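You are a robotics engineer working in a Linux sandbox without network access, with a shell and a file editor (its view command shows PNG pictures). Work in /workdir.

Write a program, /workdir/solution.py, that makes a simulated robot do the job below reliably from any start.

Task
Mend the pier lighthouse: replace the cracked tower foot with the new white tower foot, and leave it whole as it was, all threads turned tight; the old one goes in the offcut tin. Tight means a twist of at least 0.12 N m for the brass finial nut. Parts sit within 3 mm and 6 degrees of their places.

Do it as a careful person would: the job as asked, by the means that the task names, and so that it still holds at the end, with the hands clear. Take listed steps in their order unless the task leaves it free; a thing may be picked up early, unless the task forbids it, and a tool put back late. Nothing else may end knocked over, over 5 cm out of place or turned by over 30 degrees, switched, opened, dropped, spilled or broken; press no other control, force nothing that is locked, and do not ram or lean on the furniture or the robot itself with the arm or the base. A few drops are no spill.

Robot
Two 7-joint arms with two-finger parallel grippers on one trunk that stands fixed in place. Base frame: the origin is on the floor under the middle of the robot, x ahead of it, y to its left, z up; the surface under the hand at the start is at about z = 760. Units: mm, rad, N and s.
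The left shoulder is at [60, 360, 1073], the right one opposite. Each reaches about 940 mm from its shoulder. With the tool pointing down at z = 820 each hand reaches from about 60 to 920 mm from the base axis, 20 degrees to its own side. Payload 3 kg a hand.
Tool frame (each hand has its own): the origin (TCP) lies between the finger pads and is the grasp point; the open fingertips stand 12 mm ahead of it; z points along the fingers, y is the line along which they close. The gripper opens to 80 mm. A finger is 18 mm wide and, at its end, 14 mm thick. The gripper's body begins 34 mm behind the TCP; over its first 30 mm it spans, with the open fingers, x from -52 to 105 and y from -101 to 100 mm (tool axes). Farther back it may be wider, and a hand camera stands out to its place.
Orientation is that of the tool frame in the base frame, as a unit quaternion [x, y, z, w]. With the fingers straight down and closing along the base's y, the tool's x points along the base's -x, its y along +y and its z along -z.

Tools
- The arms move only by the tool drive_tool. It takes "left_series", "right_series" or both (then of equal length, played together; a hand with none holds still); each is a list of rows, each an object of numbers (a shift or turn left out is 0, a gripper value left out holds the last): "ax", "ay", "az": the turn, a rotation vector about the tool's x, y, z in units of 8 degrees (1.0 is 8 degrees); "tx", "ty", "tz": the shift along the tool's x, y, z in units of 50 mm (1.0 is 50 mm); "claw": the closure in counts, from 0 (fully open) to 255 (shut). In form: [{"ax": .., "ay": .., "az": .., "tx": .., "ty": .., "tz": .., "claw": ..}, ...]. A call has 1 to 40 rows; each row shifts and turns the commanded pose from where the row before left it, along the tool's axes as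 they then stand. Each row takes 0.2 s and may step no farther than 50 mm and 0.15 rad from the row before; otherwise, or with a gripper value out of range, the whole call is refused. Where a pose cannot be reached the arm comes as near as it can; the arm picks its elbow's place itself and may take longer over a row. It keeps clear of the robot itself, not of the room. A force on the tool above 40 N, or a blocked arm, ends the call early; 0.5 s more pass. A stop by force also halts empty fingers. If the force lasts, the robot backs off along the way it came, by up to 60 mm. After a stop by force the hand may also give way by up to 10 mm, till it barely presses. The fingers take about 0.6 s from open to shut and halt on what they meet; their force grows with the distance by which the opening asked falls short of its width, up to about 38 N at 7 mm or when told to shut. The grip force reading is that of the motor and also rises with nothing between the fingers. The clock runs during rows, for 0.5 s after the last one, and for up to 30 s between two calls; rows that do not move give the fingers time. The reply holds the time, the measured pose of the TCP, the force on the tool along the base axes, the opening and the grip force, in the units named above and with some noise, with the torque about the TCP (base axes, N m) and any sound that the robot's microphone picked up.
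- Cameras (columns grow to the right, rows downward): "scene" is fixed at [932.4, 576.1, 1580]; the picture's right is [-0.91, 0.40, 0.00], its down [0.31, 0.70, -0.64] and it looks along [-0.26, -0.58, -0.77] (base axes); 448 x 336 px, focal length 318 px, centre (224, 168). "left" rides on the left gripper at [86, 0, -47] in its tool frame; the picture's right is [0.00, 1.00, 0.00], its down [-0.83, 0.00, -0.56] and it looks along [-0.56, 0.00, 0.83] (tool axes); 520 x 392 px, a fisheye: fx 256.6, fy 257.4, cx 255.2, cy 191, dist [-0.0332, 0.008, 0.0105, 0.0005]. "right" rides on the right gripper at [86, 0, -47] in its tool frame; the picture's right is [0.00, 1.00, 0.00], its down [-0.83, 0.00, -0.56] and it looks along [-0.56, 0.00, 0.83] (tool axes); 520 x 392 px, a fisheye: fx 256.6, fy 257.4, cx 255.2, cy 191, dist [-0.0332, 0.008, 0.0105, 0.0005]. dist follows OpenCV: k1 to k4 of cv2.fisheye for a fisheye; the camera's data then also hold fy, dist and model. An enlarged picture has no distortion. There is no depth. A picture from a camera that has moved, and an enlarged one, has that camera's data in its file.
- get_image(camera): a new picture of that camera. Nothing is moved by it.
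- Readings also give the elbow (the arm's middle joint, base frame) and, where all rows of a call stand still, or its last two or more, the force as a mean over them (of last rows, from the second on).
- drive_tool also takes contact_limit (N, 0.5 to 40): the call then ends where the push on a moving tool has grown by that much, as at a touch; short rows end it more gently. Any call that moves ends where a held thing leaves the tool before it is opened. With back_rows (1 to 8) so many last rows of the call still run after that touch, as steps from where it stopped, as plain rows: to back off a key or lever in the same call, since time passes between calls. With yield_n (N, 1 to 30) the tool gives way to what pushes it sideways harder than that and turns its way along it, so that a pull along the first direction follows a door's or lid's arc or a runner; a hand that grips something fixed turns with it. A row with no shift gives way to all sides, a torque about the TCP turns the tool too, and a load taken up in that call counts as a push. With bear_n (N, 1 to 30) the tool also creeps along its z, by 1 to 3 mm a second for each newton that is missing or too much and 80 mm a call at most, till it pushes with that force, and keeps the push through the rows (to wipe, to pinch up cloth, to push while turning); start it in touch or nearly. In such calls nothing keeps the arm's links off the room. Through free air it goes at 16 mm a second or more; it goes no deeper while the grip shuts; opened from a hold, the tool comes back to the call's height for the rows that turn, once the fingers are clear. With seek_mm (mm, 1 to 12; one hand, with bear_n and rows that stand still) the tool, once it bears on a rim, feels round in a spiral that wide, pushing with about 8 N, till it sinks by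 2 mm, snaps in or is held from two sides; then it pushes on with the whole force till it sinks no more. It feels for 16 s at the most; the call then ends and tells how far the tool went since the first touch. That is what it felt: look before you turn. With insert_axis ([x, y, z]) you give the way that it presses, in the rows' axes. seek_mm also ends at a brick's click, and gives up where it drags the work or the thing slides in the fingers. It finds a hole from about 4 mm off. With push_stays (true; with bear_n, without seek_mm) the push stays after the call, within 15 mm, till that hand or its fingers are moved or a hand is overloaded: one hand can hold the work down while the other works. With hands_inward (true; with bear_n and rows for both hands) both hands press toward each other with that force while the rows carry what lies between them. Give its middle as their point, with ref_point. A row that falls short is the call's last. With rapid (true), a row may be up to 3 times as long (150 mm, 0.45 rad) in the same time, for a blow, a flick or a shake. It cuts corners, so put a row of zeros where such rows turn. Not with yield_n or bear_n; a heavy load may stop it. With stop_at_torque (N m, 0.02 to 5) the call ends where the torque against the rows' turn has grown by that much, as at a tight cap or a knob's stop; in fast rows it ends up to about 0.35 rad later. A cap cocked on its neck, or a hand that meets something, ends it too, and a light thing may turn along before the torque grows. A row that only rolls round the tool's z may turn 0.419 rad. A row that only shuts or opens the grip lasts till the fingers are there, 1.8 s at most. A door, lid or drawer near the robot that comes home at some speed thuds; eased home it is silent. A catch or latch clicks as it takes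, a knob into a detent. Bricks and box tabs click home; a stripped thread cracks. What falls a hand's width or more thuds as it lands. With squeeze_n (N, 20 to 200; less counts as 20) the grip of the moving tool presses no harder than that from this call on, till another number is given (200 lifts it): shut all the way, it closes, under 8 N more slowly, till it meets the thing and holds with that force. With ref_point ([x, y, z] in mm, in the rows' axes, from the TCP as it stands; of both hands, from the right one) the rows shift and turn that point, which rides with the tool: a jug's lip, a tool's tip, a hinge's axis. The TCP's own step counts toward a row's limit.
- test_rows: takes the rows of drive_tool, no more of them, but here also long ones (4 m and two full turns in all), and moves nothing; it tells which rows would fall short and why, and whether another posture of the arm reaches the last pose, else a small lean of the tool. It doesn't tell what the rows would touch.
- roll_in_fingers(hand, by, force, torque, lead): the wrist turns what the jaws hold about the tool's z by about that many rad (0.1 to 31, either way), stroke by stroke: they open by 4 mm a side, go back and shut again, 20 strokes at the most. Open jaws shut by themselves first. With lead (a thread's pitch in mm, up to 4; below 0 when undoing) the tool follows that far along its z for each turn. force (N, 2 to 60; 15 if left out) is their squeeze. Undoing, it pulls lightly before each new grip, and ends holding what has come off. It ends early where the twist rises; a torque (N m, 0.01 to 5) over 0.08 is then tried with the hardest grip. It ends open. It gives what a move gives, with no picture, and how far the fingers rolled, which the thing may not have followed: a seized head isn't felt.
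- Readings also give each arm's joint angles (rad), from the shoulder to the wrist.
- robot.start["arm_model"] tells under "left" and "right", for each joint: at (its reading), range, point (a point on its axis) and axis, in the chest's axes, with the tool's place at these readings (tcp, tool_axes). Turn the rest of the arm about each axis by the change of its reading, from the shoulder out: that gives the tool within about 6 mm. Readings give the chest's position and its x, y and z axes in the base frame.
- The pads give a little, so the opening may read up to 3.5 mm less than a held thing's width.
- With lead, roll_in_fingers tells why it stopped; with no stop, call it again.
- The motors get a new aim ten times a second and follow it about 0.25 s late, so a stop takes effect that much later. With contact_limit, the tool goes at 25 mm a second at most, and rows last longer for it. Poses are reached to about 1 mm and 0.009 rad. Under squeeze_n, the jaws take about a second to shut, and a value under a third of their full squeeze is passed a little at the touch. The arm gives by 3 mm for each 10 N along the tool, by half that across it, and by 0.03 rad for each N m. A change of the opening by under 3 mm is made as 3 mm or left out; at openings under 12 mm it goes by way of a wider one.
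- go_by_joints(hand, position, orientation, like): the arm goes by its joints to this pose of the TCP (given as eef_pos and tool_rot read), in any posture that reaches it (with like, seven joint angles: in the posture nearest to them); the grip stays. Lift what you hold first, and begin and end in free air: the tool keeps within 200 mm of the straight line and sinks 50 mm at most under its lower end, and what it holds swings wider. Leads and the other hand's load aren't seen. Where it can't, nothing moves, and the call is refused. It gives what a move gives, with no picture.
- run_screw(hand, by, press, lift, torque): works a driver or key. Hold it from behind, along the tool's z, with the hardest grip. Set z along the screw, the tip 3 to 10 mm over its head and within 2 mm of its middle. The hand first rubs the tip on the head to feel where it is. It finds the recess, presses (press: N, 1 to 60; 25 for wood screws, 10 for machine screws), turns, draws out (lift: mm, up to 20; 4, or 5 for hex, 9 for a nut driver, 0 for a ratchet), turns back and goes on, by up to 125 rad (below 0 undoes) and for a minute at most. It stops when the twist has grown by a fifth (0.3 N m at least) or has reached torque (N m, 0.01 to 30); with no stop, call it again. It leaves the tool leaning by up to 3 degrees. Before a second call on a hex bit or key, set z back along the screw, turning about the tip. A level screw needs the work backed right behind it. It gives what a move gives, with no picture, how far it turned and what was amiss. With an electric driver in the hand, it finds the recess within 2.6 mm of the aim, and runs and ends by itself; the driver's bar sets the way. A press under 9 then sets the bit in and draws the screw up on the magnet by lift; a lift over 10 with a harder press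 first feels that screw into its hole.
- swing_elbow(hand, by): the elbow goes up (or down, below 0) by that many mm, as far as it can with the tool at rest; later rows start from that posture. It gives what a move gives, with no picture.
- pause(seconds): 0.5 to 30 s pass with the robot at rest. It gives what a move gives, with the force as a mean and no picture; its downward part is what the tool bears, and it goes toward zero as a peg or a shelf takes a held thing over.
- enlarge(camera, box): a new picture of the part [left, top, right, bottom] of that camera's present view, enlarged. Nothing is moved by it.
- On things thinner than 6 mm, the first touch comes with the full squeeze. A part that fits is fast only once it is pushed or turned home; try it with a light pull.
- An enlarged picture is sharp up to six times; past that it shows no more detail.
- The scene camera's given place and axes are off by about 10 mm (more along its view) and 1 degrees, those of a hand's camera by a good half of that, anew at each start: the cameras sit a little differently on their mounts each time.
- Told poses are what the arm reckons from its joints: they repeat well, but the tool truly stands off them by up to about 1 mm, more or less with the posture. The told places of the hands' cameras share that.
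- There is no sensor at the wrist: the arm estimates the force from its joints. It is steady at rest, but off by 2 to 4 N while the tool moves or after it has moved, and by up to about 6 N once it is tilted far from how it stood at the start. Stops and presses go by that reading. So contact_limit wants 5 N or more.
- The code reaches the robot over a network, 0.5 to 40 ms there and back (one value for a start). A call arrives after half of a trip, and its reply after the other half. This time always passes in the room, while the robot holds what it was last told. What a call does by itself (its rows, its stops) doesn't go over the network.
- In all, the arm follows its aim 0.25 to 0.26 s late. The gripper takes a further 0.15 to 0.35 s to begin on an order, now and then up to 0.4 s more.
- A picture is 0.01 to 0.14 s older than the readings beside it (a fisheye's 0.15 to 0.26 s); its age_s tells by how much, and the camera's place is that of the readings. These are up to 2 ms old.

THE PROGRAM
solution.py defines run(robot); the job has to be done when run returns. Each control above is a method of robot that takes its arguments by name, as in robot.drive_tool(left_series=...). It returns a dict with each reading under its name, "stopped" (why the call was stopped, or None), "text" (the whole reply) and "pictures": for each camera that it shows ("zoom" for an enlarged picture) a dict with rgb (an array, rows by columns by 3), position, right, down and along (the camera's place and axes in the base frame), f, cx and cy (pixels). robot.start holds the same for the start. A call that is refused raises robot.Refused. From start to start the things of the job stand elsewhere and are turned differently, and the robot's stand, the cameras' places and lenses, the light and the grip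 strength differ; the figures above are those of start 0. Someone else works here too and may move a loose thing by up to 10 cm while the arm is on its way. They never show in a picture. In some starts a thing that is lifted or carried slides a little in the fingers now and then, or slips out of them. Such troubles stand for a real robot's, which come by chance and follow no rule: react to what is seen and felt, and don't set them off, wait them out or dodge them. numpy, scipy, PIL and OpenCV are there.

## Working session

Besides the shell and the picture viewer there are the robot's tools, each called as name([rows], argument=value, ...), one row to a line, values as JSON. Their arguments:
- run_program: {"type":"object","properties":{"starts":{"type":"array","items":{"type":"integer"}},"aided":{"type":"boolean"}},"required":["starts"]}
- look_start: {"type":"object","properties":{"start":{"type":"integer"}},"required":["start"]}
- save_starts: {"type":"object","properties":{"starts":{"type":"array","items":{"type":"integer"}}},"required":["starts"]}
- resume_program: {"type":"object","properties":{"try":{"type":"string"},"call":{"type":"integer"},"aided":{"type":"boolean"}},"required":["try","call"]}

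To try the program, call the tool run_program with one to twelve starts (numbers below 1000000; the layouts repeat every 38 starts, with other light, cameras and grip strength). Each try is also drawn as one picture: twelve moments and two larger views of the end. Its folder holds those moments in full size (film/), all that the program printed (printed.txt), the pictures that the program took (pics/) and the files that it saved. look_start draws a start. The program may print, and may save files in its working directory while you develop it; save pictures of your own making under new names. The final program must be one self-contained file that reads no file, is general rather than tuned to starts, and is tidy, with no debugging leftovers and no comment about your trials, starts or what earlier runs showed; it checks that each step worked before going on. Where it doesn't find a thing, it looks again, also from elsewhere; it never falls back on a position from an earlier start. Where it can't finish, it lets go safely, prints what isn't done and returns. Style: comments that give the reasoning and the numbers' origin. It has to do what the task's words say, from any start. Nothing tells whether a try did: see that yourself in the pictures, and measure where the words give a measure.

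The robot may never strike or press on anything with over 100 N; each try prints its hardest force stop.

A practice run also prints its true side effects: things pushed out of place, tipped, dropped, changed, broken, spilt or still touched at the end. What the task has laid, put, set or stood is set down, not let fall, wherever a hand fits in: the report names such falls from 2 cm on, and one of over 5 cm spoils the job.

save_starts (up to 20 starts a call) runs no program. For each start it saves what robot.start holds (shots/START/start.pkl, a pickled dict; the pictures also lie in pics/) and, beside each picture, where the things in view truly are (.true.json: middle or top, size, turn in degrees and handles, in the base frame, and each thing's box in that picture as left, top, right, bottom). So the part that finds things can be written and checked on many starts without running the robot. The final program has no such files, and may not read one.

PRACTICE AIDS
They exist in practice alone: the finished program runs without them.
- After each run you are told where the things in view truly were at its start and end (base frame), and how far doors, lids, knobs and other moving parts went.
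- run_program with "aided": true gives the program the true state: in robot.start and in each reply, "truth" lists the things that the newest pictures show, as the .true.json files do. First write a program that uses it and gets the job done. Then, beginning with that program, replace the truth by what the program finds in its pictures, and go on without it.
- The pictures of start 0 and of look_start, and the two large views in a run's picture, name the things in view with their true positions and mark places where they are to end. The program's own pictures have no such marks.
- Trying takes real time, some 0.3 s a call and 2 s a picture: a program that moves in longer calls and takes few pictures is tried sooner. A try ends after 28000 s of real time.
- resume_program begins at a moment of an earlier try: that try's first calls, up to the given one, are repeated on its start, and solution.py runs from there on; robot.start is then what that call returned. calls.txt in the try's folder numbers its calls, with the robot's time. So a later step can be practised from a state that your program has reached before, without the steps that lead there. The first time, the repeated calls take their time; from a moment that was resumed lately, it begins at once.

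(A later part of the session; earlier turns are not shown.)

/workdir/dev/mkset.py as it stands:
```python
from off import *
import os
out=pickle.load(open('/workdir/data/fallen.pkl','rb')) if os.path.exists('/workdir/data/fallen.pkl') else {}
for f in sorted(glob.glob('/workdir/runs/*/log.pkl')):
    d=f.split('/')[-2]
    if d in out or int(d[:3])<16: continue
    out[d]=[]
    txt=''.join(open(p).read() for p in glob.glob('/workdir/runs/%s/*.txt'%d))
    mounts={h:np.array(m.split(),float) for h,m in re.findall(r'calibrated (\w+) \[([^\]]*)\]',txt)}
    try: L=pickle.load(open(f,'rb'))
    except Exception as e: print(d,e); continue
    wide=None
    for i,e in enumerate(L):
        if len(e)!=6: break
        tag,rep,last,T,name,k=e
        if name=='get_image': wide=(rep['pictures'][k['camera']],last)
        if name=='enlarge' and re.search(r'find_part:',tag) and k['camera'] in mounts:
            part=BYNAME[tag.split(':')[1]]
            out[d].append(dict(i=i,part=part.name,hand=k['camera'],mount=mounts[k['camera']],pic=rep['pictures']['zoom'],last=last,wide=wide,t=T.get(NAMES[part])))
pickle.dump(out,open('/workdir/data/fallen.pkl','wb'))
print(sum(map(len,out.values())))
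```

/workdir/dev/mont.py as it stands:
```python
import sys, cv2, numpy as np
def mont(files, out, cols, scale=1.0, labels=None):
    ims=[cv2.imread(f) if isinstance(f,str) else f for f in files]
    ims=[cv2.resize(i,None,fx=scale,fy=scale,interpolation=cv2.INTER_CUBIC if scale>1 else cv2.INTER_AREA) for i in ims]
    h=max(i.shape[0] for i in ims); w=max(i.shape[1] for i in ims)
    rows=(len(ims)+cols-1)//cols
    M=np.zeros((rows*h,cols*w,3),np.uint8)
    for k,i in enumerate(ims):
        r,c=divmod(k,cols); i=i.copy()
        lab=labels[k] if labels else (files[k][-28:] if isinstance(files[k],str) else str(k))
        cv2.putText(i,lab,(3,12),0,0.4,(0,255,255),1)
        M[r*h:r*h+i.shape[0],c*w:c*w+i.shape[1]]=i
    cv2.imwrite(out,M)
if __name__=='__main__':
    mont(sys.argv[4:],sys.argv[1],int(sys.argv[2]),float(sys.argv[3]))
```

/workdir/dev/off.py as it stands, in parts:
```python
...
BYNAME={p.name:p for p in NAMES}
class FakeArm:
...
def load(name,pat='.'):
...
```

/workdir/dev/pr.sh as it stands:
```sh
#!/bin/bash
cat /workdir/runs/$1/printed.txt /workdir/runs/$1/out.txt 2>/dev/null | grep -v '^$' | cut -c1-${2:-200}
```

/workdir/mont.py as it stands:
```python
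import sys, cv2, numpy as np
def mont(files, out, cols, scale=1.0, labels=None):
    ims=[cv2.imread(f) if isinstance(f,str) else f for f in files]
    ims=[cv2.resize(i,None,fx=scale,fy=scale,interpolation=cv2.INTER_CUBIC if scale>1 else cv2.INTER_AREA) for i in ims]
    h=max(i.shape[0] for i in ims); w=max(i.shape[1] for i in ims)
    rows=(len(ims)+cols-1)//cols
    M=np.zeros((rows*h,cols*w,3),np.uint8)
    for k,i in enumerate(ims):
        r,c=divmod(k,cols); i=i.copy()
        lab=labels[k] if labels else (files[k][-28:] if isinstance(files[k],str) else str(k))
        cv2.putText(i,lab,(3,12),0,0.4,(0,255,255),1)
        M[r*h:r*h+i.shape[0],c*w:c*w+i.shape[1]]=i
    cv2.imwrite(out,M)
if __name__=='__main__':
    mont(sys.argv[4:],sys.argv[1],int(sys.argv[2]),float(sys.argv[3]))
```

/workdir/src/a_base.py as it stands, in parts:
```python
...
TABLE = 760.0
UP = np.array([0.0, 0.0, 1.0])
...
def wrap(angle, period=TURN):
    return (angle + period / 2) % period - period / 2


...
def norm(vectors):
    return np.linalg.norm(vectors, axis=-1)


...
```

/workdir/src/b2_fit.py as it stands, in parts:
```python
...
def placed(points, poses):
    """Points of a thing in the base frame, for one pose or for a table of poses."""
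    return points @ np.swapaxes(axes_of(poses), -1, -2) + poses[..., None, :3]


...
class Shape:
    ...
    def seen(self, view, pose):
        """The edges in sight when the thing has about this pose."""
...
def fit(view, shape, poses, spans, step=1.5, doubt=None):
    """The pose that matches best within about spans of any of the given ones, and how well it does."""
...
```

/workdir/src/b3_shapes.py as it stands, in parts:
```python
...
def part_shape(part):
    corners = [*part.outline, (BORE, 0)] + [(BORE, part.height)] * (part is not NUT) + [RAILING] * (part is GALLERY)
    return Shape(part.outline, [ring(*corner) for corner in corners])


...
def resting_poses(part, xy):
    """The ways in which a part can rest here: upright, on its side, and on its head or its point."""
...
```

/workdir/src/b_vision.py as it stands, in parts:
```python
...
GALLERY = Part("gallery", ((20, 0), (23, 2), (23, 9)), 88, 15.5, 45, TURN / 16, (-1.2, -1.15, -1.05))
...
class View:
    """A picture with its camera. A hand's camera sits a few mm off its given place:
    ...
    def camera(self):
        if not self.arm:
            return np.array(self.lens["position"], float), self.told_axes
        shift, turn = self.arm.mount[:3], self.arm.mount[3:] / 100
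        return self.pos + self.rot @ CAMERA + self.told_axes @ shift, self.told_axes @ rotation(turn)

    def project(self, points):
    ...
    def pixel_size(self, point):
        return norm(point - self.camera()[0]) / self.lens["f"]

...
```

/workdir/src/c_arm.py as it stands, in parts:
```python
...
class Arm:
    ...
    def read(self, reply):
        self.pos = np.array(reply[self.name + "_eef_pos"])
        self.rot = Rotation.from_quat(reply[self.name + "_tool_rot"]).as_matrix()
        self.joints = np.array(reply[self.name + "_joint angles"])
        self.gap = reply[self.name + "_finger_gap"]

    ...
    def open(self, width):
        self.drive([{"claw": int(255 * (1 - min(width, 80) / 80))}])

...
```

run_program(starts=[3008,3012,3013,3014,3015,3016,3017,3018], aided=true)

```text
start 3008: the program ran to its end; ended at 1365 s after 1079 calls; force stops 0; side effects: lh lantern on the floor; lh gallery is still touched; picture: runs/032_start3008/film.png
truly, at the start (base frame, mm): model pier middle [698.0, -73.0, 832.0], turned -101.0 degrees; white tower foot middle [653.0, 57.0, 778.0], turned -85.0 degrees; red tower top middle [698.0, -73.0, 833.0], turned -101.0 degrees; black gallery middle [698.0, -73.0, 856.0], turned -101.0 degrees; yellow lantern middle [698.0, -73.0, 869.0], turned -101.0 degrees; green roof middle [698.0, -73.0, 888.0], turned -101.0 degrees; brass finial nut middle [698.0, -73.0, 906.0], turned -101.0 degrees; cracked tower foot middle [698.0, -73.0, 800.0], turned -101.0 degrees; offcut tin top [700.0, -560.0, 761.0], turned -90.0 degrees; cork sanding block middle [640.0, -400.0, 772.0], turned -82.0 degrees; frigate hull middle [630.0, 190.0, 769.0], turned -93.0 degrees; dusting brush middle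 [615.0, -570.0, 776.0], turned -87.0 degrees; destroyer hull middle [700.0, 200.0, 769.0], turned -78.0 degrees; offcut tin middle [700.0, -560.0, 774.0], turned -96.0 degrees; tug hull middle [785.0, 200.0, 770.0], turned -85.0 degrees; tiny jet middle [640.0, -228.0, 764.0], turned -90.0 degrees
truly, at the end (base frame, mm): model pier middle [720.0, -72.0, 832.0], turned -103.0 degrees; white tower foot middle [653.0, 57.0, 778.0], turned -85.0 degrees; red tower top middle [719.0, -72.0, 833.0], turned -92.0 degrees; black gallery middle [685.0, -78.0, 959.0], turned 114.0 degrees; yellow lantern middle [391.0, -1050.0, 13.0], turned 82.0 degrees; green roof middle [473.0, -131.0, 767.0], turned 40.0 degrees; brass finial nut middle [519.0, 6.0, 768.0], turned 46.0 degrees; cracked tower foot middle [720.0, -71.0, 800.0], turned -92.0 degrees; offcut tin top [700.0, -560.0, 761.0], turned -90.0 degrees; tiny jet middle [627.0, -222.0, 764.0], turned -91.0 degrees; spare runner middle [627.0, -224.0, 762.0], turned -91.0 degrees; tiny folded-wing radar plane middle [955.0, -47.0, 772.0], turned -90.0 degrees; tiny narrow delta jet middle [947.0, -14.0, 769.0], turned -90.0 degrees; sprue stub middle [958.0, -85.0, 762.0], turned -90.0 degrees; tiny short-winged fighter middle [948.0, 24.0, 768.0], turned -90.0 degrees; destroyer hull middle [700.0, 200.0, 769.0], turned -78.0 degrees
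truly, parts that move: middle table drawer slides from 0 (shut) to 310 (open) mm: 0 at the start, 0 to 0 on the way, 0 at the end; booklet cover turns from 0 (shut) to 180 (open) degrees: -0 at the start, -0 to -0 on the way, -0 at the end; right table drawer slides from 0 (shut) to 310 (open) mm: 0 at the start, 0 to 0 on the way, 0 at the end

start 3012: the program ran to its end; ended at 890 s after 736 calls; force stops 0; side effects: lh lantern on the floor; lh roof on the floor; lh finial on the floor; picture: runs/032_start3012/film.png
truly, at the start (base frame, mm): model pier middle [393.0, -199.0, 832.0], turned -141.0 degrees; white tower foot middle [532.0, -65.0, 778.0], turned -101.0 degrees; red tower top middle [393.0, -199.0, 833.0], turned -141.0 degrees; black gallery middle [393.0, -199.0, 856.0], turned -141.0 degrees; yellow lantern middle [393.0, -199.0, 869.0], turned -141.0 degrees; green roof middle [393.0, -199.0, 888.0], turned -141.0 degrees; brass finial nut middle [393.0, -199.0, 906.0], turned -141.0 degrees; cracked tower foot middle [393.0, -199.0, 800.0], turned -141.0 degrees; offcut tin top [600.0, -560.0, 761.0], turned -90.0 degrees; dusting brush middle [515.0, -570.0, 776.0], turned -87.0 degrees; cork sanding block middle [540.0, -400.0, 772.0], turned -82.0 degrees; offcut tin middle [600.0, -560.0, 774.0], turned -96.0 degrees; tiny jet middle [540.0, -228.0, 764.0], turned -90.0 degrees; spare runner middle [540.0, -230.0, 762.0], turned -90.0 degrees; frigate hull middle [530.0, 190.0, 769.0], turned -93.0 degrees; right table drawer middle [417.0, -537.0, 654.0], slid to 0.0 (shut 0.0, open 310.0)
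truly, at the end (base frame, mm): model pier middle [395.0, -201.0, 832.0], turned -139.0 degrees; white tower foot middle [183.0, -72.0, 64.0], turned -64.0 degrees; red tower top middle [546.0, -29.0, 775.0], turned 126.0 degrees; black gallery middle [262.0, -7.0, 768.0], turned -19.0 degrees; yellow lantern middle [100.0, -335.0, 12.0], turned -71.0 degrees; green roof middle [-1312.0, 10.0, 8.0], turned 49.0 degrees; brass finial nut middle [3043.0, -51.0, 10.0], turned -133.0 degrees; cracked tower foot middle [395.0, -201.0, 800.0], turned -139.0 degrees; offcut tin top [600.0, -560.0, 761.0], turned -90.0 degrees; blue detail brush middle [555.0, 419.0, 763.0], turned -93.0 degrees; frigate hull middle [530.0, 190.0, 769.0], turned -93.0 degrees; red paint brush middle [595.0, 429.0, 763.0], turned -86.0 degrees; middle table drawer middle [417.0, -30.0, 654.0], slid to -0.0 (shut 0.0, open 310.0); tiny jet middle [540.0, -228.0, 764.0], turned -90.0 degrees; spare runner middle [540.0, -230.0, 762.0], turned -90.0 degrees; kitchen scale tare button middle [684.0, 375.0, 779.0], slid to -0.0 (shut 0.0, open 2.0)
truly, parts that move: right table drawer slides from 0 (shut) to 310 (open) mm: 0 at the start, 0 to 0 on the way, 0 at the end; kitchen scale tare button slides from 0 (shut) to 2 (open) mm: -0 at the start, -0 to -0 on the way, -0 at the end; middle table drawer slides from 0 (shut) to 310 (open) mm: 0 at the start, 0 to 0 on the way, -0 at the end; left table drawer slides from 0 (shut) to 310 (open) mm: 0 at the start, 0 to 0 on the way, 0 at the end

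start 3013: the program ran to its end; ended at 866 s after 689 calls; force stops 1, the hardest at 40 N; side effects: none; picture: runs/032_start3013/film.png
truly, at the start (base frame, mm): model pier middle [617.0, -77.0, 832.0], turned -91.0 degrees; white tower foot middle [568.0, 62.0, 778.0], turned -86.0 degrees; red tower top middle [617.0, -77.0, 833.0], turned -91.0 degrees; black gallery middle [617.0, -77.0, 856.0], turned -91.0 degrees; yellow lantern middle [617.0, -77.0, 869.0], turned -91.0 degrees; green roof middle [617.0, -77.0, 888.0], turned -91.0 degrees; brass finial nut middle [617.0, -77.0, 906.0], turned -91.0 degrees; cracked tower foot middle [617.0, -77.0, 800.0], turned -91.0 degrees; offcut tin top [650.0, -560.0, 761.0], turned -90.0 degrees; frigate hull middle [580.0, 190.0, 769.0], turned -93.0 degrees; destroyer hull middle [650.0, 200.0, 769.0], turned -78.0 degrees; tug hull middle [735.0, 200.0, 770.0], turned -85.0 degrees; cork sanding block middle [590.0, -400.0, 772.0], turned -82.0 degrees; tiny jet middle [590.0, -228.0, 764.0], turned -90.0 degrees; spare runner middle [590.0, -230.0, 762.0], turned -90.0 degrees
truly, at the end (base frame, mm): model pier middle [617.0, -77.0, 832.0], turned -89.0 degrees; white tower foot middle [380.0, -147.0, 778.0], turned 168.0 degrees; red tower top middle [594.0, -472.0, 775.0], turned 146.0 degrees; black gallery middle [461.0, -314.0, 768.0], turned -164.0 degrees; yellow lantern middle [570.0, -165.0, 772.0], turned 20.0 degrees; green roof middle [439.0, -17.0, 768.0], turned -178.0 degrees; brass finial nut middle [314.0, -181.0, 770.0], turned 64.0 degrees; cracked tower foot middle [616.0, -77.0, 800.0], turned -89.0 degrees; offcut tin top [650.0, -560.0, 761.0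], turned -90.0 degrees; tiny jet middle [590.0, -228.0, 764.0], turned -90.0 degrees; spare runner middle [590.0, -230.0, 762.0], turned -90.0 degrees; blue detail brush middle [605.0, 419.0, 763.0], turned -93.0 degrees; middle table drawer middle [467.0, -30.0, 654.0], slid to 0.0 (shut 0.0, open 310.0); red paint brush middle [645.0, 429.0, 763.0], turned -86.0 degrees; cork sanding block middle [590.0, -402.0, 772.0], turned -82.0 degrees; frigate hull middle [581.0, 187.0, 769.0], turned -93.0 degrees
truly, parts that move: middle table drawer slides from 0 (shut) to 310 (open) mm: 0 at the start, 0 to 0 on the way, 0 at the end; booklet cover turns from 0 (shut) to 180 (open) degrees: -0 at the start, -0 to -0 on the way, -0 at the end; kitchen scale tare button slides from 0 (shut) to 2 (open) mm: -0 at the start, -0 to -0 on the way, -0 at the end; left table drawer slides from 0 (shut) to 310 (open) mm: 0 at the start, 0 to 0 on the way, 0 at the end

start 3014: the program ran to its end; ended at 1098 s after 917 calls; force stops 0; side effects: none; picture: runs/032_start3014/film.png
truly, at the start (base frame, mm): model pier middle [437.0, -135.0, 832.0], turned -143.0 degrees; white tower foot middle [507.0, -55.0, 778.0], turned -101.0 degrees; red tower top middle [437.0, -135.0, 833.0], turned -143.0 degrees; black gallery middle [437.0, -135.0, 856.0], turned -143.0 degrees; yellow lantern middle [437.0, -135.0, 869.0], turned -143.0 degrees; green roof middle [437.0, -135.0, 888.0], turned -143.0 degrees; brass finial nut middle [437.0, -135.0, 906.0], turned -143.0 degrees; cracked tower foot middle [437.0, -135.0, 800.0], turned -143.0 degrees; offcut tin top [600.0, -610.0, 761.0], turned -90.0 degrees; frigate hull middle [530.0, 140.0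, 769.0], turned -93.0 degrees; destroyer hull middle [600.0, 150.0, 769.0], turned -78.0 degrees; cork sanding block middle [540.0, -450.0, 772.0], turned -82.0 degrees; tug hull middle [685.0, 150.0, 770.0], turned -85.0 degrees; tiny jet middle [540.0, -278.0, 764.0], turned -90.0 degrees; spare runner middle [540.0, -280.0, 762.0], turned -90.0 degrees
truly, at the end (base frame, mm): model pier middle [439.0, -135.0, 832.0], turned -142.0 degrees; white tower foot middle [340.0, -35.0, 781.0], turned -169.0 degrees; red tower top middle [661.0, -114.0, 775.0], turned 177.0 degrees; black gallery middle [660.0, -172.0, 768.0], turned 175.0 degrees; yellow lantern middle [246.0, -392.0, 773.0], turned -49.0 degrees; green roof middle [406.0, 97.0, 767.0], turned -156.0 degrees; brass finial nut middle [300.0, -331.0, 768.0], turned -113.0 degrees; cracked tower foot middle [438.0, -135.0, 800.0], turned -141.0 degrees; offcut tin top [600.0, -610.0, 761.0], turned -90.0 degrees; frigate hull middle [530.0, 140.0, 769.0], turned -93.0 degrees; blue detail brush middle [555.0, 369.0, 763.0], turned -93.0 degrees; red paint brush middle [595.0, 379.0, 763.0], turned -86.0 degrees; middle table drawer middle [417.0, -80.0, 654.0], slid to 0.0 (shut 0.0, open 310.0); destroyer hull middle [600.0, 150.0, 769.0], turned -78.0 degrees; kitchen scale tare button middle [684.0, 325.0, 779.0], slid to -0.0 (shut 0.0, open 2.0); left table drawer middle [417.0, 427.0, 654.0], slid to 0.0 (shut 0.0, open 310.0)
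truly, parts that move: kitchen scale tare button slides from 0 (shut) to 2 (open) mm: -0 at the start, -0 to -0 on the way, -0 at the end; left table drawer slides from 0 (shut) to 310 (open) mm: 0 at the start, 0 to 0 on the way, 0 at the end; middle table drawer slides from 0 (shut) to 310 (open) mm: 0 at the start, 0 to 0 on the way, 0 at the end; right table drawer slides from 0 (shut) to 310 (open) mm: 0 at the start, 0 to 0 on the way, 0 at the end; booklet cover turns from 0 (shut) to 180 (open) degrees: -0 at the start, -0 to -0 on the way, -0 at the end

start 3015: the program ran to its end; ended at 1095 s after 930 calls; force stops 0; side effects: none; picture: runs/032_start3015/film.png
truly, at the start (base frame, mm): model pier middle [479.0, -100.0, 832.0], turned -105.0 degrees; white tower foot middle [555.0, 43.0, 778.0], turned -68.0 degrees; red tower top middle [479.0, -100.0, 833.0], turned -105.0 degrees; black gallery middle [479.0, -100.0, 856.0], turned -105.0 degrees; yellow lantern middle [479.0, -100.0, 869.0], turned -105.0 degrees; green roof middle [479.0, -100.0, 888.0], turned -105.0 degrees; brass finial nut middle [479.0, -100.0, 906.0], turned -105.0 degrees; cracked tower foot middle [479.0, -100.0, 800.0], turned -105.0 degrees; offcut tin top [600.0, -560.0, 761.0], turned -90.0 degrees; dusting brush middle [515.0, -570.0, 776.0], turned -87.0 degrees; cork sanding block middle [540.0, -400.0, 772.0], turned -82.0 degrees; offcut tin middle [600.0, -560.0, 774.0], turned -96.0 degrees
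truly, at the end (base frame, mm): model pier middle [480.0, -100.0, 832.0], turned -104.0 degrees; white tower foot middle [279.0, 52.0, 778.0], turned 83.0 degrees; red tower top middle [734.0, 41.0, 777.0], turned 168.0 degrees; black gallery middle [815.0, 5.0, 770.0], turned -67.0 degrees; yellow lantern middle [633.0, -123.0, 772.0], turned -136.0 degrees; green roof middle [321.0, 134.0, 767.0], turned -87.0 degrees; brass finial nut middle [267.0, -191.0, 768.0], turned 135.0 degrees; cracked tower foot middle [480.0, -101.0, 800.0], turned -104.0 degrees; offcut tin top [600.0, -560.0, 761.0], turned -90.0 degrees; blue detail brush middle [555.0, 419.0, 763.0], turned -93.0 degrees; red paint brush middle [595.0, 429.0, 763.0], turned -86.0 degrees; frigate hull middle [530.0, 190.0, 769.0], turned -93.0 degrees; middle table drawer middle [417.0, -30.0, 654.0], slid to 0.0 (shut 0.0, open 310.0); left table drawer middle [417.0, 477.0, 654.0], slid to 0.0 (shut 0.0, open 310.0)
truly, parts that move: kitchen scale tare button slides from 0 (shut) to 2 (open) mm: -0 at the start, -0 to -0 on the way, -0 at the end; middle table drawer slides from 0 (shut) to 310 (open) mm: 0 at the start, 0 to 0 on the way, 0 at the end; right table drawer slides from 0 (shut) to 310 (open) mm: 0 at the start, 0 to 0 on the way, 0 at the end; left table drawer slides from 0 (shut) to 310 (open) mm: 0 at the start, 0 to 0 on the way, 0 at the end; booklet cover turns from 0 (shut) to 180 (open) degrees: -0 at the start, -0 to -0 on the way, -0 at the end

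start 3016: the program ran to its end; ended at 1398 s after 1165 calls; force stops 0; side effects: lh gallery is still touched; picture: runs/032_start3016/film.png
truly, at the start (base frame, mm): model pier middle [410.0, -158.0, 832.0], turned -123.0 degrees; white tower foot middle [497.0, -48.0, 778.0], turned -92.0 degrees; red tower top middle [410.0, -158.0, 833.0], turned -123.0 degrees; black gallery middle [410.0, -158.0, 856.0], turned -123.0 degrees; yellow lantern middle [410.0, -158.0, 869.0], turned -123.0 degrees; green roof middle [410.0, -158.0, 888.0], turned -123.0 degrees; brass finial nut middle [410.0, -158.0, 906.0], turned -123.0 degrees; cracked tower foot middle [410.0, -158.0, 800.0], turned -123.0 degrees; offcut tin top [600.0, -560.0, 761.0], turned -90.0 degrees; cork sanding block middle [540.0, -400.0, 772.0], turned -82.0 degrees; dusting brush middle [515.0, -570.0, 776.0], turned -87.0 degrees; offcut tin middle [600.0, -560.0, 774.0], turned -96.0 degrees; tiny jet middle [540.0, -228.0, 764.0], turned -90.0 degrees; spare runner middle [540.0, -230.0, 762.0], turned -90.0 degrees; frigate hull middle [530.0, 190.0, 769.0], turned -93.0 degrees; destroyer hull middle [600.0, 200.0, 769.0], turned -78.0 degrees
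truly, at the end (base frame, mm): model pier middle [414.0, -203.0, 832.0], turned -119.0 degrees; white tower foot middle [497.0, -48.0, 778.0], turned -92.0 degrees; red tower top middle [413.0, -203.0, 833.0], turned -122.0 degrees; black gallery middle [412.0, -167.0, 958.0], turned -168.0 degrees; yellow lantern middle [720.0, 100.0, 772.0], turned -131.0 degrees; green roof middle [667.0, -160.0, 767.0], turned 101.0 degrees; brass finial nut middle [765.0, -9.0, 770.0], turned -155.0 degrees; cracked tower foot middle [414.0, -203.0, 800.0], turned -121.0 degrees; offcut tin top [600.0, -560.0, 761.0], turned -90.0 degrees; tiny jet middle [540.0, -228.0, 764.0], turned -90.0 degrees; spare runner middle [540.0, -230.0, 762.0], turned -90.0 degrees; cork sanding block middle [540.0, -400.0, 772.0], turned -82.0 degrees; middle table drawer middle [417.0, -30.0, 654.0], slid to 0.0 (shut 0.0, open 310.0); blue detail brush middle [555.0, 419.0, 763.0], turned -93.0 degrees; red paint brush middle [595.0, 429.0, 763.0], turned -86.0 degrees; kitchen scale tare button middle [684.0, 375.0, 779.0], slid to -0.0 (shut 0.0, open 2.0)
truly, parts that move: middle table drawer slides from 0 (shut) to 310 (open) mm: 0 at the start, 0 to 0 on the way, 0 at the end; kitchen scale tare button slides from 0 (shut) to 2 (open) mm: -0 at the start, -0 to -0 on the way, -0 at the end; right table drawer slides from 0 (shut) to 310 (open) mm: 0 at the start, 0 to 0 on the way, 0 at the end; booklet cover turns from 0 (shut) to 180 (open) degrees: -0 at the start, -0 to -0 on the way, -0 at the end; left table drawer slides from 0 (shut) to 310 (open) mm: 0 at the start, 0 to 0 on the way, 0 at the end

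start 3017: the program ran to its end; ended at 887 s after 742 calls; force stops 0; side effects: lh foot is still touched; picture: runs/032_start3017/film.png
truly, at the start (base frame, mm): model pier middle [457.0, -146.0, 832.0], turned -92.0 degrees; white tower foot middle [511.0, 24.0, 778.0], turned -77.0 degrees; red tower top middle [457.0, -146.0, 833.0], turned -92.0 degrees; black gallery middle [457.0, -146.0, 856.0], turned -92.0 degrees; yellow lantern middle [457.0, -146.0, 869.0], turned -92.0 degrees; green roof middle [457.0, -146.0, 888.0], turned -92.0 degrees; brass finial nut middle [457.0, -146.0, 906.0], turned -92.0 degrees; cracked tower foot middle [457.0, -146.0, 800.0], turned -92.0 degrees; offcut tin top [600.0, -560.0, 761.0], turned -90.0 degrees; frigate hull middle [530.0, 190.0, 769.0], turned -93.0 degrees; cork sanding block middle [540.0, -400.0, 772.0], turned -82.0 degrees; destroyer hull middle [600.0, 200.0, 769.0], turned -78.0 degrees; dusting brush middle [515.0, -570.0, 776.0], turned -87.0 degrees; tiny jet middle [540.0, -228.0, 764.0], turned -90.0 degrees; spare runner middle [540.0, -230.0, 762.0], turned -90.0 degrees; tug hull middle [685.0, 200.0, 770.0], turned -85.0 degrees
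truly, at the end (base frame, mm): model pier middle [458.0, -145.0, 832.0], turned -91.0 degrees; white tower foot middle [718.0, -40.0, 922.0], turned -1.0 degrees; red tower top middle [836.0, 107.0, 775.0], turned 174.0 degrees; black gallery middle [624.0, 31.0, 768.0], turned -94.0 degrees; yellow lantern middle [603.0, -50.0, 772.0], turned -49.0 degrees; green roof middle [370.0, -287.0, 768.0], turned -45.0 degrees; brass finial nut middle [370.0, 309.0, 770.0], turned -44.0 degrees; cracked tower foot middle [458.0, -145.0, 800.0], turned -91.0 degrees; offcut tin top [600.0, -560.0, 761.0], turned -90.0 degrees; aircraft sprue middle [874.0, 6.0, 778.0], turned -90.0 degrees; tiny wide delta jet middle [850.0, 60.0, 768.0], turned -90.0 degrees; sanding stick middle [881.0, 2.0, 761.0], turned -90.0 degrees; ship nameplate middle [916.0, -43.0, 786.0], turned -90.0 degrees; sprue corner middle [847.0, -187.0, 762.0], turned -90.0 degrees; tug hull middle [685.0, 200.0, 770.0], turned -85.0 degrees; short light pinned offcut middle [850.0, -250.0, 764.0], turned -90.0 degrees
truly, parts that move: kitchen scale tare button slides from 0 (shut) to 2 (open) mm: -0 at the start, -0 to -0 on the way, -0 at the end; middle table drawer slides from 0 (shut) to 310 (open) mm: 0 at the start, 0 to 0 on the way, 0 at the end; left table drawer slides from 0 (shut) to 310 (open) mm: 0 at the start, 0 to 0 on the way, 0 at the end; booklet cover turns from 0 (shut) to 180 (open) degrees: -0 at the start, -0 to -0 on the way, -0 at the end

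start 3018: the program ran to its end; ended at 960 s after 804 calls; force stops 0; side effects: lh foot on the floor; lh finial on the floor; picture: runs/032_start3018/film.png
truly, at the start (base frame, mm): model pier middle [442.0, 52.0, 832.0], turned -126.0 degrees; white tower foot middle [542.0, 31.0, 778.0], turned -105.0 degrees; red tower top middle [442.0, 52.0, 833.0], turned -126.0 degrees; black gallery middle [442.0, 52.0, 856.0], turned -126.0 degrees; yellow lantern middle [442.0, 52.0, 869.0], turned -126.0 degrees; green roof middle [442.0, 52.0, 888.0], turned -126.0 degrees; brass finial nut middle [442.0, 52.0, 906.0], turned -126.0 degrees; cracked tower foot middle [442.0, 52.0, 800.0], turned -126.0 degrees; offcut tin top [650.0, -560.0, 761.0], turned -90.0 degrees; frigate hull middle [580.0, 190.0, 769.0], turned -93.0 degrees; destroyer hull middle [650.0, 200.0, 769.0], turned -78.0 degrees; tiny jet middle [590.0, -228.0, 764.0], turned -90.0 degrees; spare runner middle [590.0, -230.0, 762.0], turned -90.0 degrees; cork sanding block middle [590.0, -400.0, 772.0], turned -82.0 degrees; tug hull middle [735.0, 200.0, 770.0], turned -85.0 degrees
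truly, at the end (base frame, mm): model pier middle [442.0, 51.0, 832.0], turned -126.0 degrees; white tower foot middle [264.0, -30.0, 20.0], turned -156.0 degrees; red tower top middle [837.0, 90.0, 775.0], turned -122.0 degrees; black gallery middle [631.0, -66.0, 768.0], turned -73.0 degrees; yellow lantern middle [529.0, -76.0, 772.0], turned 82.0 degrees; green roof middle [381.0, -125.0, 767.0], turned -147.0 degrees; brass finial nut middle [137.0, -221.0, 8.0], turned -144.0 degrees; cracked tower foot middle [441.0, 52.0, 800.0], turned -127.0 degrees; offcut tin top [650.0, -560.0, 761.0], turned -90.0 degrees; tiny jet middle [587.0, -229.0, 764.0], turned -89.0 degrees; spare runner middle [587.0, -231.0, 762.0], turned -89.0 degrees; cork sanding block middle [590.0, -400.0, 772.0], turned -82.0 degrees; blue detail brush middle [605.0, 419.0, 763.0], turned -93.0 degrees; red paint brush middle [645.0, 429.0, 763.0], turned -86.0 degrees; middle table drawer middle [467.0, -30.0, 654.0], slid to 0.0 (shut 0.0, open 310.0)
truly, parts that move: middle table drawer slides from 0 (shut) to 310 (open) mm: 0 at the start, 0 to 0 on the way, 0 at the end; right table drawer slides from 0 (shut) to 310 (open) mm: 0 at the start, 0 to 0 on the way, 0 at the end; booklet cover turns from 0 (shut) to 180 (open) degrees: -0 at the start, -0 to -0 on the way, -0 at the end; kitchen scale tare button slides from 0 (shut) to 2 (open) mm: -0 at the start, -0 to -0 on the way, -0 at the end
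```

```bash
cd /workdir; grep -h FELL runs/032*/out.txt | sed 's/.*FELL //' | sed 's/ from.*//' | sed 's/\[.*\]//' | sort | uniq -c | awk '{printf "%s; ", $0}' | tr -s ' '; echo; for s in 3008 3016; do echo == $s; dev/pr.sh 032_start$s 170 | grep -v "fit find" | grep -A60 "lift_off/approach:gallery" | head -30; done; dev/pr.sh 032_start3017 170 | tail -8; cd dev; OMP_NUM_THREADS=1 python3 mkset.py
```

```text
 15 finial nut 0; 19 finial nut 134; 1 finial nut 180; 9 finial nut 90; 12 gallery 0; 2 gallery 180; 1 gallery 6; 1 gallery 78; 3 gallery 89; 2 gallery 90; 8 lantern 0; 6 lantern 180; 4 lantern 90; 7 new foot 0; 3 new foot 97; 5 red tower top 0; 3 red tower top 180; 1 red tower top 95; 21 roof 0; 9 roof 180; 
== 3008
666 822.2 at take_off/take/lift_off/approach:gallery [698. -73. 864.] -75 j4 1.62
668 823.0   fit watch_tower [698. -74. 760. -77.   0.] 0.37
677 842.1 at take_off/park/approach:gallery [ 560. -100.  776.] -75 j4 2.17
  ** JUMP 696 : black gallery [478.0, -219.0, 946.0] [ 478. -220.  783.] 90
  ! 696 : drive_tool thud None
704 878.2 FELL gallery [ 478. -220.  783.] 90 from [ 480. -220.]
  ** JUMP 739 : black gallery [496.0, -241.0, 885.0] [ 478. -266.  862.] 93
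  ** JUMP 742 look_over: black gallery [478.0, -266.0, 862.0] [ 478. -266.  946.] 93
  ** JUMP 744 look_over: black gallery [478.0, -266.0, 946.0] [ 420. -276. 1016.] 78
747 921.0 FELL gallery [ 420. -277. 1016.] 78 from [ 500. -240.]
  ** JUMP 758 find_part/look_over:gallery black gallery [419.0, -276.0, 1016.0] [ 493. -339. 1015.] 78
  ** JUMP 766 find_part/look_over:gallery black gallery [493.0, -339.0, 1015.0] [ 425. -177. 1016.] 78
  ** JUMP 774 : black gallery [425.0, -177.0, 1016.0] [ 424. -217.  956.] 78
  ** JUMP 775 : black gallery [424.0, -217.0, 956.0] [ 424. -216.  815.] 78
  ** JUMP 776 : black gallery [424.0, -216.0, 815.0] [ 424. -216. 1002.] 78
  ** JUMP 781 : black gallery [472.0, 116.0, 881.0] [481.  83. 875.] 97
  ** JUMP 784 look_over: black gallery [481.0, 83.0, 875.0] [481.  83. 953.] 97
  ** JUMP 786 look_over: black gallery [481.0, 83.0, 953.0] [ 390.   81. 1016.] 89
789 969.1 FELL gallery [ 390.   81. 1016.] 89 from [480. 120.]
  ** JUMP 800 find_part/look_over:gallery black gallery [390.0, 81.0, 1017.0] [ 473.   22. 1016.] 89
  ** JUMP 808 find_part/look_over:gallery black gallery [473.0, 22.0, 1016.0] [ 404.  182. 1016.] 89
  ** JUMP 816 take_off/take/lift_off/approach:red tower top black gallery [409.0, 184.0, 1016.0] [664. -79. 959.] 89
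  ** JUMP 817 take_off/take/lift_off/approach:red tower top black gallery [664.0, -79.0, 959.0] [664. -81. 928.] 89
817 994.0 at take_off/take/lift_off/approach:red tower top [698. -74. 842.] -75 j4 1.54
  ** JUMP 820 take_off/take/lift_off:red tower top black gallery [664.0, -81.0, 928.0] [674. -79. 928.] 89
  ** JUMP 822 take_off/take/lift_off:red tower top black gallery [674.0, -77.0, 924.0] [674. -76. 830.] 84
Trying again: the fingers missed the red tower top.
  ** JUMP 826 find_tower/find_oblong/likely_places/look_over:red tower top black gallery [672.0, -76.0, 830.0] [672. -76. 958.] 84
  ** JUMP 828 find_tower/find_oblong/likely_places/look_over:red tower top black gallery [672.0, -76.0, 958.0] [ 608. -100. 1015.] 81
  ** JUMP 829 find_tower/find_oblong/likely_places/look_over:red tower top black gallery [608.0, -100.0, 1015.0] [ 608. -112. 1015.] 80
== 3016
752 879.5 at take_off/take/lift_off/approach:gallery [ 413. -159.  864.] 0 j4 2.19
763 899.3 at take_off/park/approach:gallery [320.  40. 776.] 0 j4 2.09
  ** JUMP 782 : black gallery [640.0, -81.0, 912.0] [642. -70. 783.] 90
  ! 782 : drive_tool thud None
790 934.1 FELL gallery [642. -70. 783.] 90 from [640. -80.]
  ** JUMP 825 : black gallery [682.0, 2.0, 945.0] [701.  23. 920.] 111
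  ** JUMP 828 look_over: black gallery [701.0, 23.0, 920.0] [701.  23. 944.] 111
  ** JUMP 830 look_over: black gallery [701.0, 23.0, 944.0] [ 589.   39. 1017.] 89
833 976.1 FELL gallery [ 590.   39. 1017.] 89 from [680.   0.]
  ** JUMP 844 find_part/look_over:gallery black gallery [590.0, 39.0, 1017.0] [ 605.  -62. 1016.] 88
  ** JUMP 852 find_part/look_over:gallery black gallery [605.0, -62.0, 1016.0] [ 673.   98. 1017.] 88
  ** JUMP 860 : black gallery [673.0, 98.0, 1018.0] [673. 137. 956.] 88
  ** JUMP 861 : black gallery [673.0, 137.0, 956.0] [673. 137. 816.] 88
  ** JUMP 862 : black gallery [673.0, 137.0, 816.0] [ 673.  137. 1003.] 88
  ** JUMP 867 : black gallery [344.0, 61.0, 931.0] [349.  95. 925.] 100
  ** JUMP 870 look_over: black gallery [349.0, 95.0, 925.0] [349.  95. 950.] 100
  ** JUMP 872 look_over: black gallery [349.0, 95.0, 950.0] [ 250.   99. 1017.] 89
875 1020.7 FELL gallery [ 250.   99. 1017.] 89 from [340.  60.]
  ** JUMP 886 find_part/look_over:gallery black gallery [250.0, 99.0, 1017.0] [ 265.   -2. 1017.] 89
  ** JUMP 894 find_part/look_over:gallery black gallery [265.0, -2.0, 1017.0] [ 334.  158. 1016.] 89
  ** JUMP 902 take_off/take/lift_off/approach:red tower top black gallery [329.0, 156.0, 1016.0] [ 411. -126.  959.] 89
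  ** JUMP 903 take_off/take/lift_off/approach:red tower top black gallery [411.0, -126.0, 959.0] [ 411. -125.  929.] 89
903 1044.5 at take_off/take/lift_off/approach:red tower top [ 413. -159.  842.] 0 j4 2.15
  ** JUMP 906 take_off/take/lift_off:red tower top black gallery [411.0, -125.0, 929.0] [ 411. -135.  929.] 89
  ** JUMP 908 take_off/take/lift_off:red tower top black gallery [410.0, -137.0, 924.0] [ 410. -136.  831.] 85
Trying again: the fingers missed the red tower top.
  ** JUMP 912 find_tower/find_oblong/likely_places/look_over:red tower top black gallery [409.0, -134.0, 831.0] [ 409. -135.  958.] 86
  ** JUMP 914 find_tower/find_oblong/likely_places/look_over:red tower top black gallery [409.0, -135.0, 958.0] [ 364. -103. 1017.] 83
  ** JUMP 915 find_tower/find_oblong/likely_places/look_over:red tower top black gallery [364.0, -103.0, 1017.0] [ 363.  -90. 1016.] 83
927 1076.6 found red tower top on rod [ 412. -164.  818. -122.    0.]
691 835.4 FELL red tower top [836. 107. 775.] 0 from [720. -20.]
699 841.3 LOST red tower top [836. 107. 775.]
  ** JUMP 710 : white tower foot [320.0, -99.0, 951.0] [283. -67. 778.] 0
  ! 710 : drive_tool thud None
718 864.8 FELL new foot [283. -67. 778.] 0 from [ 320. -100.]
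736 887.4 trouble the right arm was stopped on its way
The lighthouse is mended and the cracked foot is in the tin.
736 887.4 cpu 81.675158014
615
```

View /workdir/runs/032_start3016/film.png

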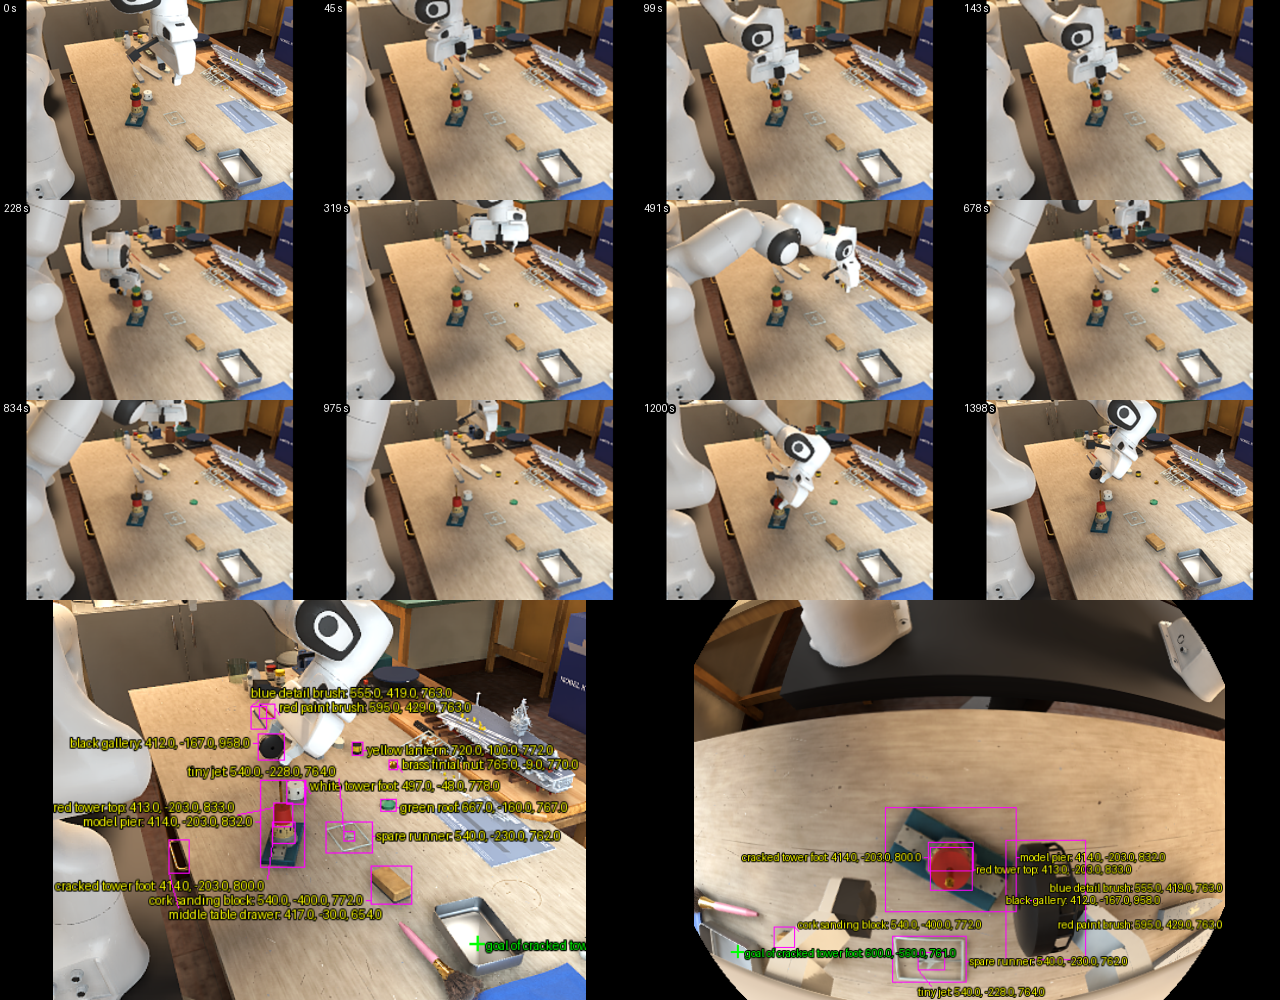

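```bash
cd /workdir; export OMP_NUM_THREADS=1 OPENBLAS_NUM_THREADS=1; cat > dev/fl.py <<'E'
from off import *
cv2.setNumThreads(1)
D=[dict(e,run=d) for d,es in pickle.load(open('/workdir/data/fallen.pkl','rb')).items() for e in es]
def views(e):
    a=FakeArm(e['hand']); a.mount=e['mount'].copy()
    a.read(e['wide'][1]); w=View(e['wide'][0],a)
    a.read(e['last']); return View(e['pic'],a),w
def aim(v,h):
    eye,ax=v.camera(); H,W=v.rgb.shape[:2]; d=ax@[(W/2-v.lens['cx'])/v.lens['f'],(H/2-v.lens['cy'])/v.lens['f'],1]
    return (eye+d*(TABLE+h-eye[2])/d[2])[:2]
for n,e in enumerate(D):
    e['p']=BYNAME[e['part']]; v,_=views(e); e['xy']=aim(v,e['p'].height/2); e['n']=n
    t=e['t']; e['pos']=bool(t) and norm(e['xy']-t['centre'][:2])<16 and 755<t['centre'][2]<790
    e['neg']=not t or norm(e['xy']-t['centre'][:2])>60
    if e['run'][:3]=='032': e['xy']=e['xy']+np.random.default_rng(n).uniform(-5,5,2)
POS=[e for e in D if e['pos']]; NEG=[e for e in D if e['neg']]
def err(e,pose):
    p=e['p']; h=15.5 if p is GALLERY else p.height
    return norm(placed(h/2*UP,pose)[0]-e['t']['centre']), abs(abs(np.degrees(wrap(pose[4])))-e['t']['tilt'])
def report(R,thr=0.45):
    G={}
    for n,(pose,sc) in R.items():
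        e=D[n]
        if e['pos']:
            a,b=err(e,pose); ok=a<4 and b<14
            G.setdefault((e['part'],int(round(e['t']['tilt']/45)*45)),[]).append((ok,sc,n))
        else: G.setdefault((e['part'],-1),[]).append((False,sc,n))
    for k in sorted(G):
        g=np.array(G[k]); ok=g[:,0]>0
        print('%-14s %4d n=%3d right %3d sure %3d wrongsure %2d'%(*k,len(g),ok.sum(),(ok&(g[:,1]>thr)).sum(),(~ok&(g[:,1]>thr)).sum()),'right',np.percentile(g[ok,1],[0,25,50]) if ok.any() else '','wrong',np.sort(g[~ok,1])[-3:], g[~ok,2].astype(int)[:8] if k[1]>=0 else '')
def par(f,es):
    import multiprocessing as mp
    with mp.Pool(2) as P: return dict(zip([e['n'] for e in es],P.map(f,[e['n'] for e in es],4)))
E
cat > dev/fl1.py <<'E'
from fl import *
def f(n):
    e=D[n]; v,w=views(e); p=e['p']
    return fit(v,part_shape(p),resting_poses(p,e['xy']),(15,15,0,0,0),2.5,(5,5,2,0.2,0.1))
t=time.time(); R=par(f,POS+NEG); print(len(POS),len(NEG),time.time()-t); report(R); pickle.dump(R,open('/workdir/data/flA.pkl','wb'))
E
cd dev; python3 fl1.py
```

```text
369 224 175.66719460487366
cracked foot     -1 n=  1 right   0 sure   0 wrongsure  0 right  wrong [0.11] 
cracked foot      0 n=  4 right   4 sure   4 wrongsure  0 right [0.61 0.62 0.62] wrong [] []
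finial nut       -1 n= 83 right   0 sure   0 wrongsure  0 right  wrong [0.28 0.29 0.35] 
finial nut        0 n= 20 right  11 sure  11 wrongsure  1 right [0.54 0.6  0.62] wrong [0.44 0.45 0.5 ] [  8 230 357 358 414 435 443 482]
finial nut       90 n= 24 right   1 sure   1 wrongsure  0 right [0.45 0.45 0.45] wrong [0.29 0.31 0.39] [437 438 439 444 445 446 447 448]
finial nut      135 n= 58 right  19 sure  17 wrongsure  8 right [0.2  0.5  0.54] wrong [0.56 0.57 0.69] [253 260 268 276 345 346 347 348]
finial nut      180 n=  3 right   0 sure   0 wrongsure  3 right  wrong [0.53 0.57 0.57] [594 595 596]
gallery          -1 n= 13 right   0 sure   0 wrongsure  0 right  wrong [0.14 0.22 0.26] 
gallery           0 n= 19 right  14 sure  14 wrongsure  4 right [0.47 0.62 0.66] wrong [0.55 0.59 0.62] [194 401 426 460 501]
gallery          90 n=  6 right   6 sure   5 wrongsure  0 right [0.4  0.6  0.63] wrong [] []
gallery         180 n=  7 right   1 sure   1 wrongsure  6 right [0.57 0.57 0.57] wrong [0.58 0.61 0.76] [403 404 405 609 610 611]
lantern          -1 n=  1 right   0 sure   0 wrongsure  0 right  wrong [-0.] 
lantern           0 n= 10 right  10 sure  10 wrongsure  0 right [0.64 0.71 0.73] wrong [] []
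lantern          90 n=  7 right   6 sure   6 wrongsure  1 right [0.6  0.61 0.67] wrong [0.5] [458]
lantern         180 n= 15 right  15 sure  15 wrongsure  0 right [0.68 0.74 0.78] wrong [] []
new foot         -1 n=108 right   0 sure   0 wrongsure  0 right  wrong [0.29 0.29 0.29] 
new foot          0 n=112 right 109 sure 105 wrongsure  0 right [0.27 0.72 0.76] wrong [0.18 0.24 0.24] [147 161 189]
new foot         90 n=  6 right   6 sure   6 wrongsure  0 right [0.49 0.55 0.6 ] wrong [] []
red tower top    -1 n= 18 right   0 sure   0 wrongsure  0 right  wrong [0.24 0.25 0.26] 
red tower top     0 n= 16 right  16 sure  16 wrongsure  0 right [0.78 0.84 0.87] wrong [] []
red tower top    90 n=  4 right   4 sure   4 wrongsure  0 right [0.7  0.8  0.84] wrong [] []
red tower top   180 n=  9 right   9 sure   9 wrongsure  0 right [0.78 0.8  0.83] wrong [] []
roof              0 n= 25 right  21 sure  21 wrongsure  1 right [0.78 0.81 0.84] wrong [0.31 0.36 0.67] [368 455 565 598]
roof            180 n= 24 right  12 sure  12 wrongsure 12 right [0.83 0.84 0.85] wrong [0.74 0.76 0.78] [363 366 367 398 399 419 529 530]
```

```bash
cd /workdir; export OMP_NUM_THREADS=1 OPENBLAS_NUM_THREADS=1; cat >> dev/fl.py <<'E'
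def show(R,ns,name,cols=8,size=190,shape=None):
    ims=[]
    for n in ns:
        e=D[n]; v,w=views(e); p=e['p']; pose,sc=R[n]
        c=v.project(np.array(e['t']['centre'],float)); r=(p.radius+6)/v.pixel_size(np.array(e['t']['centre']))
        k=size/2/r; M=np.array([[k,0,size/2-k*c[0]],[0,k,size/2-k*c[1]]])
        a=cv2.warpAffine((255*(v.rgb/255)**0.7).astype(np.uint8)[...,::-1],M,(size,size),flags=cv2.INTER_CUBIC); b=a.copy()
        for u in v.project(placed((shape or part_shape)(p).seen(v,pose)[:,0],pose)): cv2.circle(b,tuple(((M@[*u,1])*16).astype(int).tolist()),12,(255,0,255),-1,cv2.LINE_AA,4)
        cv2.putText(b,'%d %.2f t%d/%d'%(n,sc,np.degrees(pose[4]),e['t']['tilt']),(2,12),0,.42,(0,0,0),1,cv2.LINE_AA); ims.append(np.vstack([a,b]))
    ims+=[ims[0]*0]*(-len(ims)%cols)
    cv2.imwrite('/workdir/dev/v/%s.png'%name,np.vstack([np.hstack(ims[i:i+cols]) for i in range(0,len(ims),cols)]))
E
cd dev; python3 - <<'E'
from fl import *
R=pickle.load(open('/workdir/data/flA.pkl','rb'))
show(R,[8,230,357,414,437,438,444,446, 345,347,594,194,401,426,403,609, 610,458,368,455,565,363,398,529],'fa')
E
```

```text
(no output)
```

View /workdir/dev/v/fa.png

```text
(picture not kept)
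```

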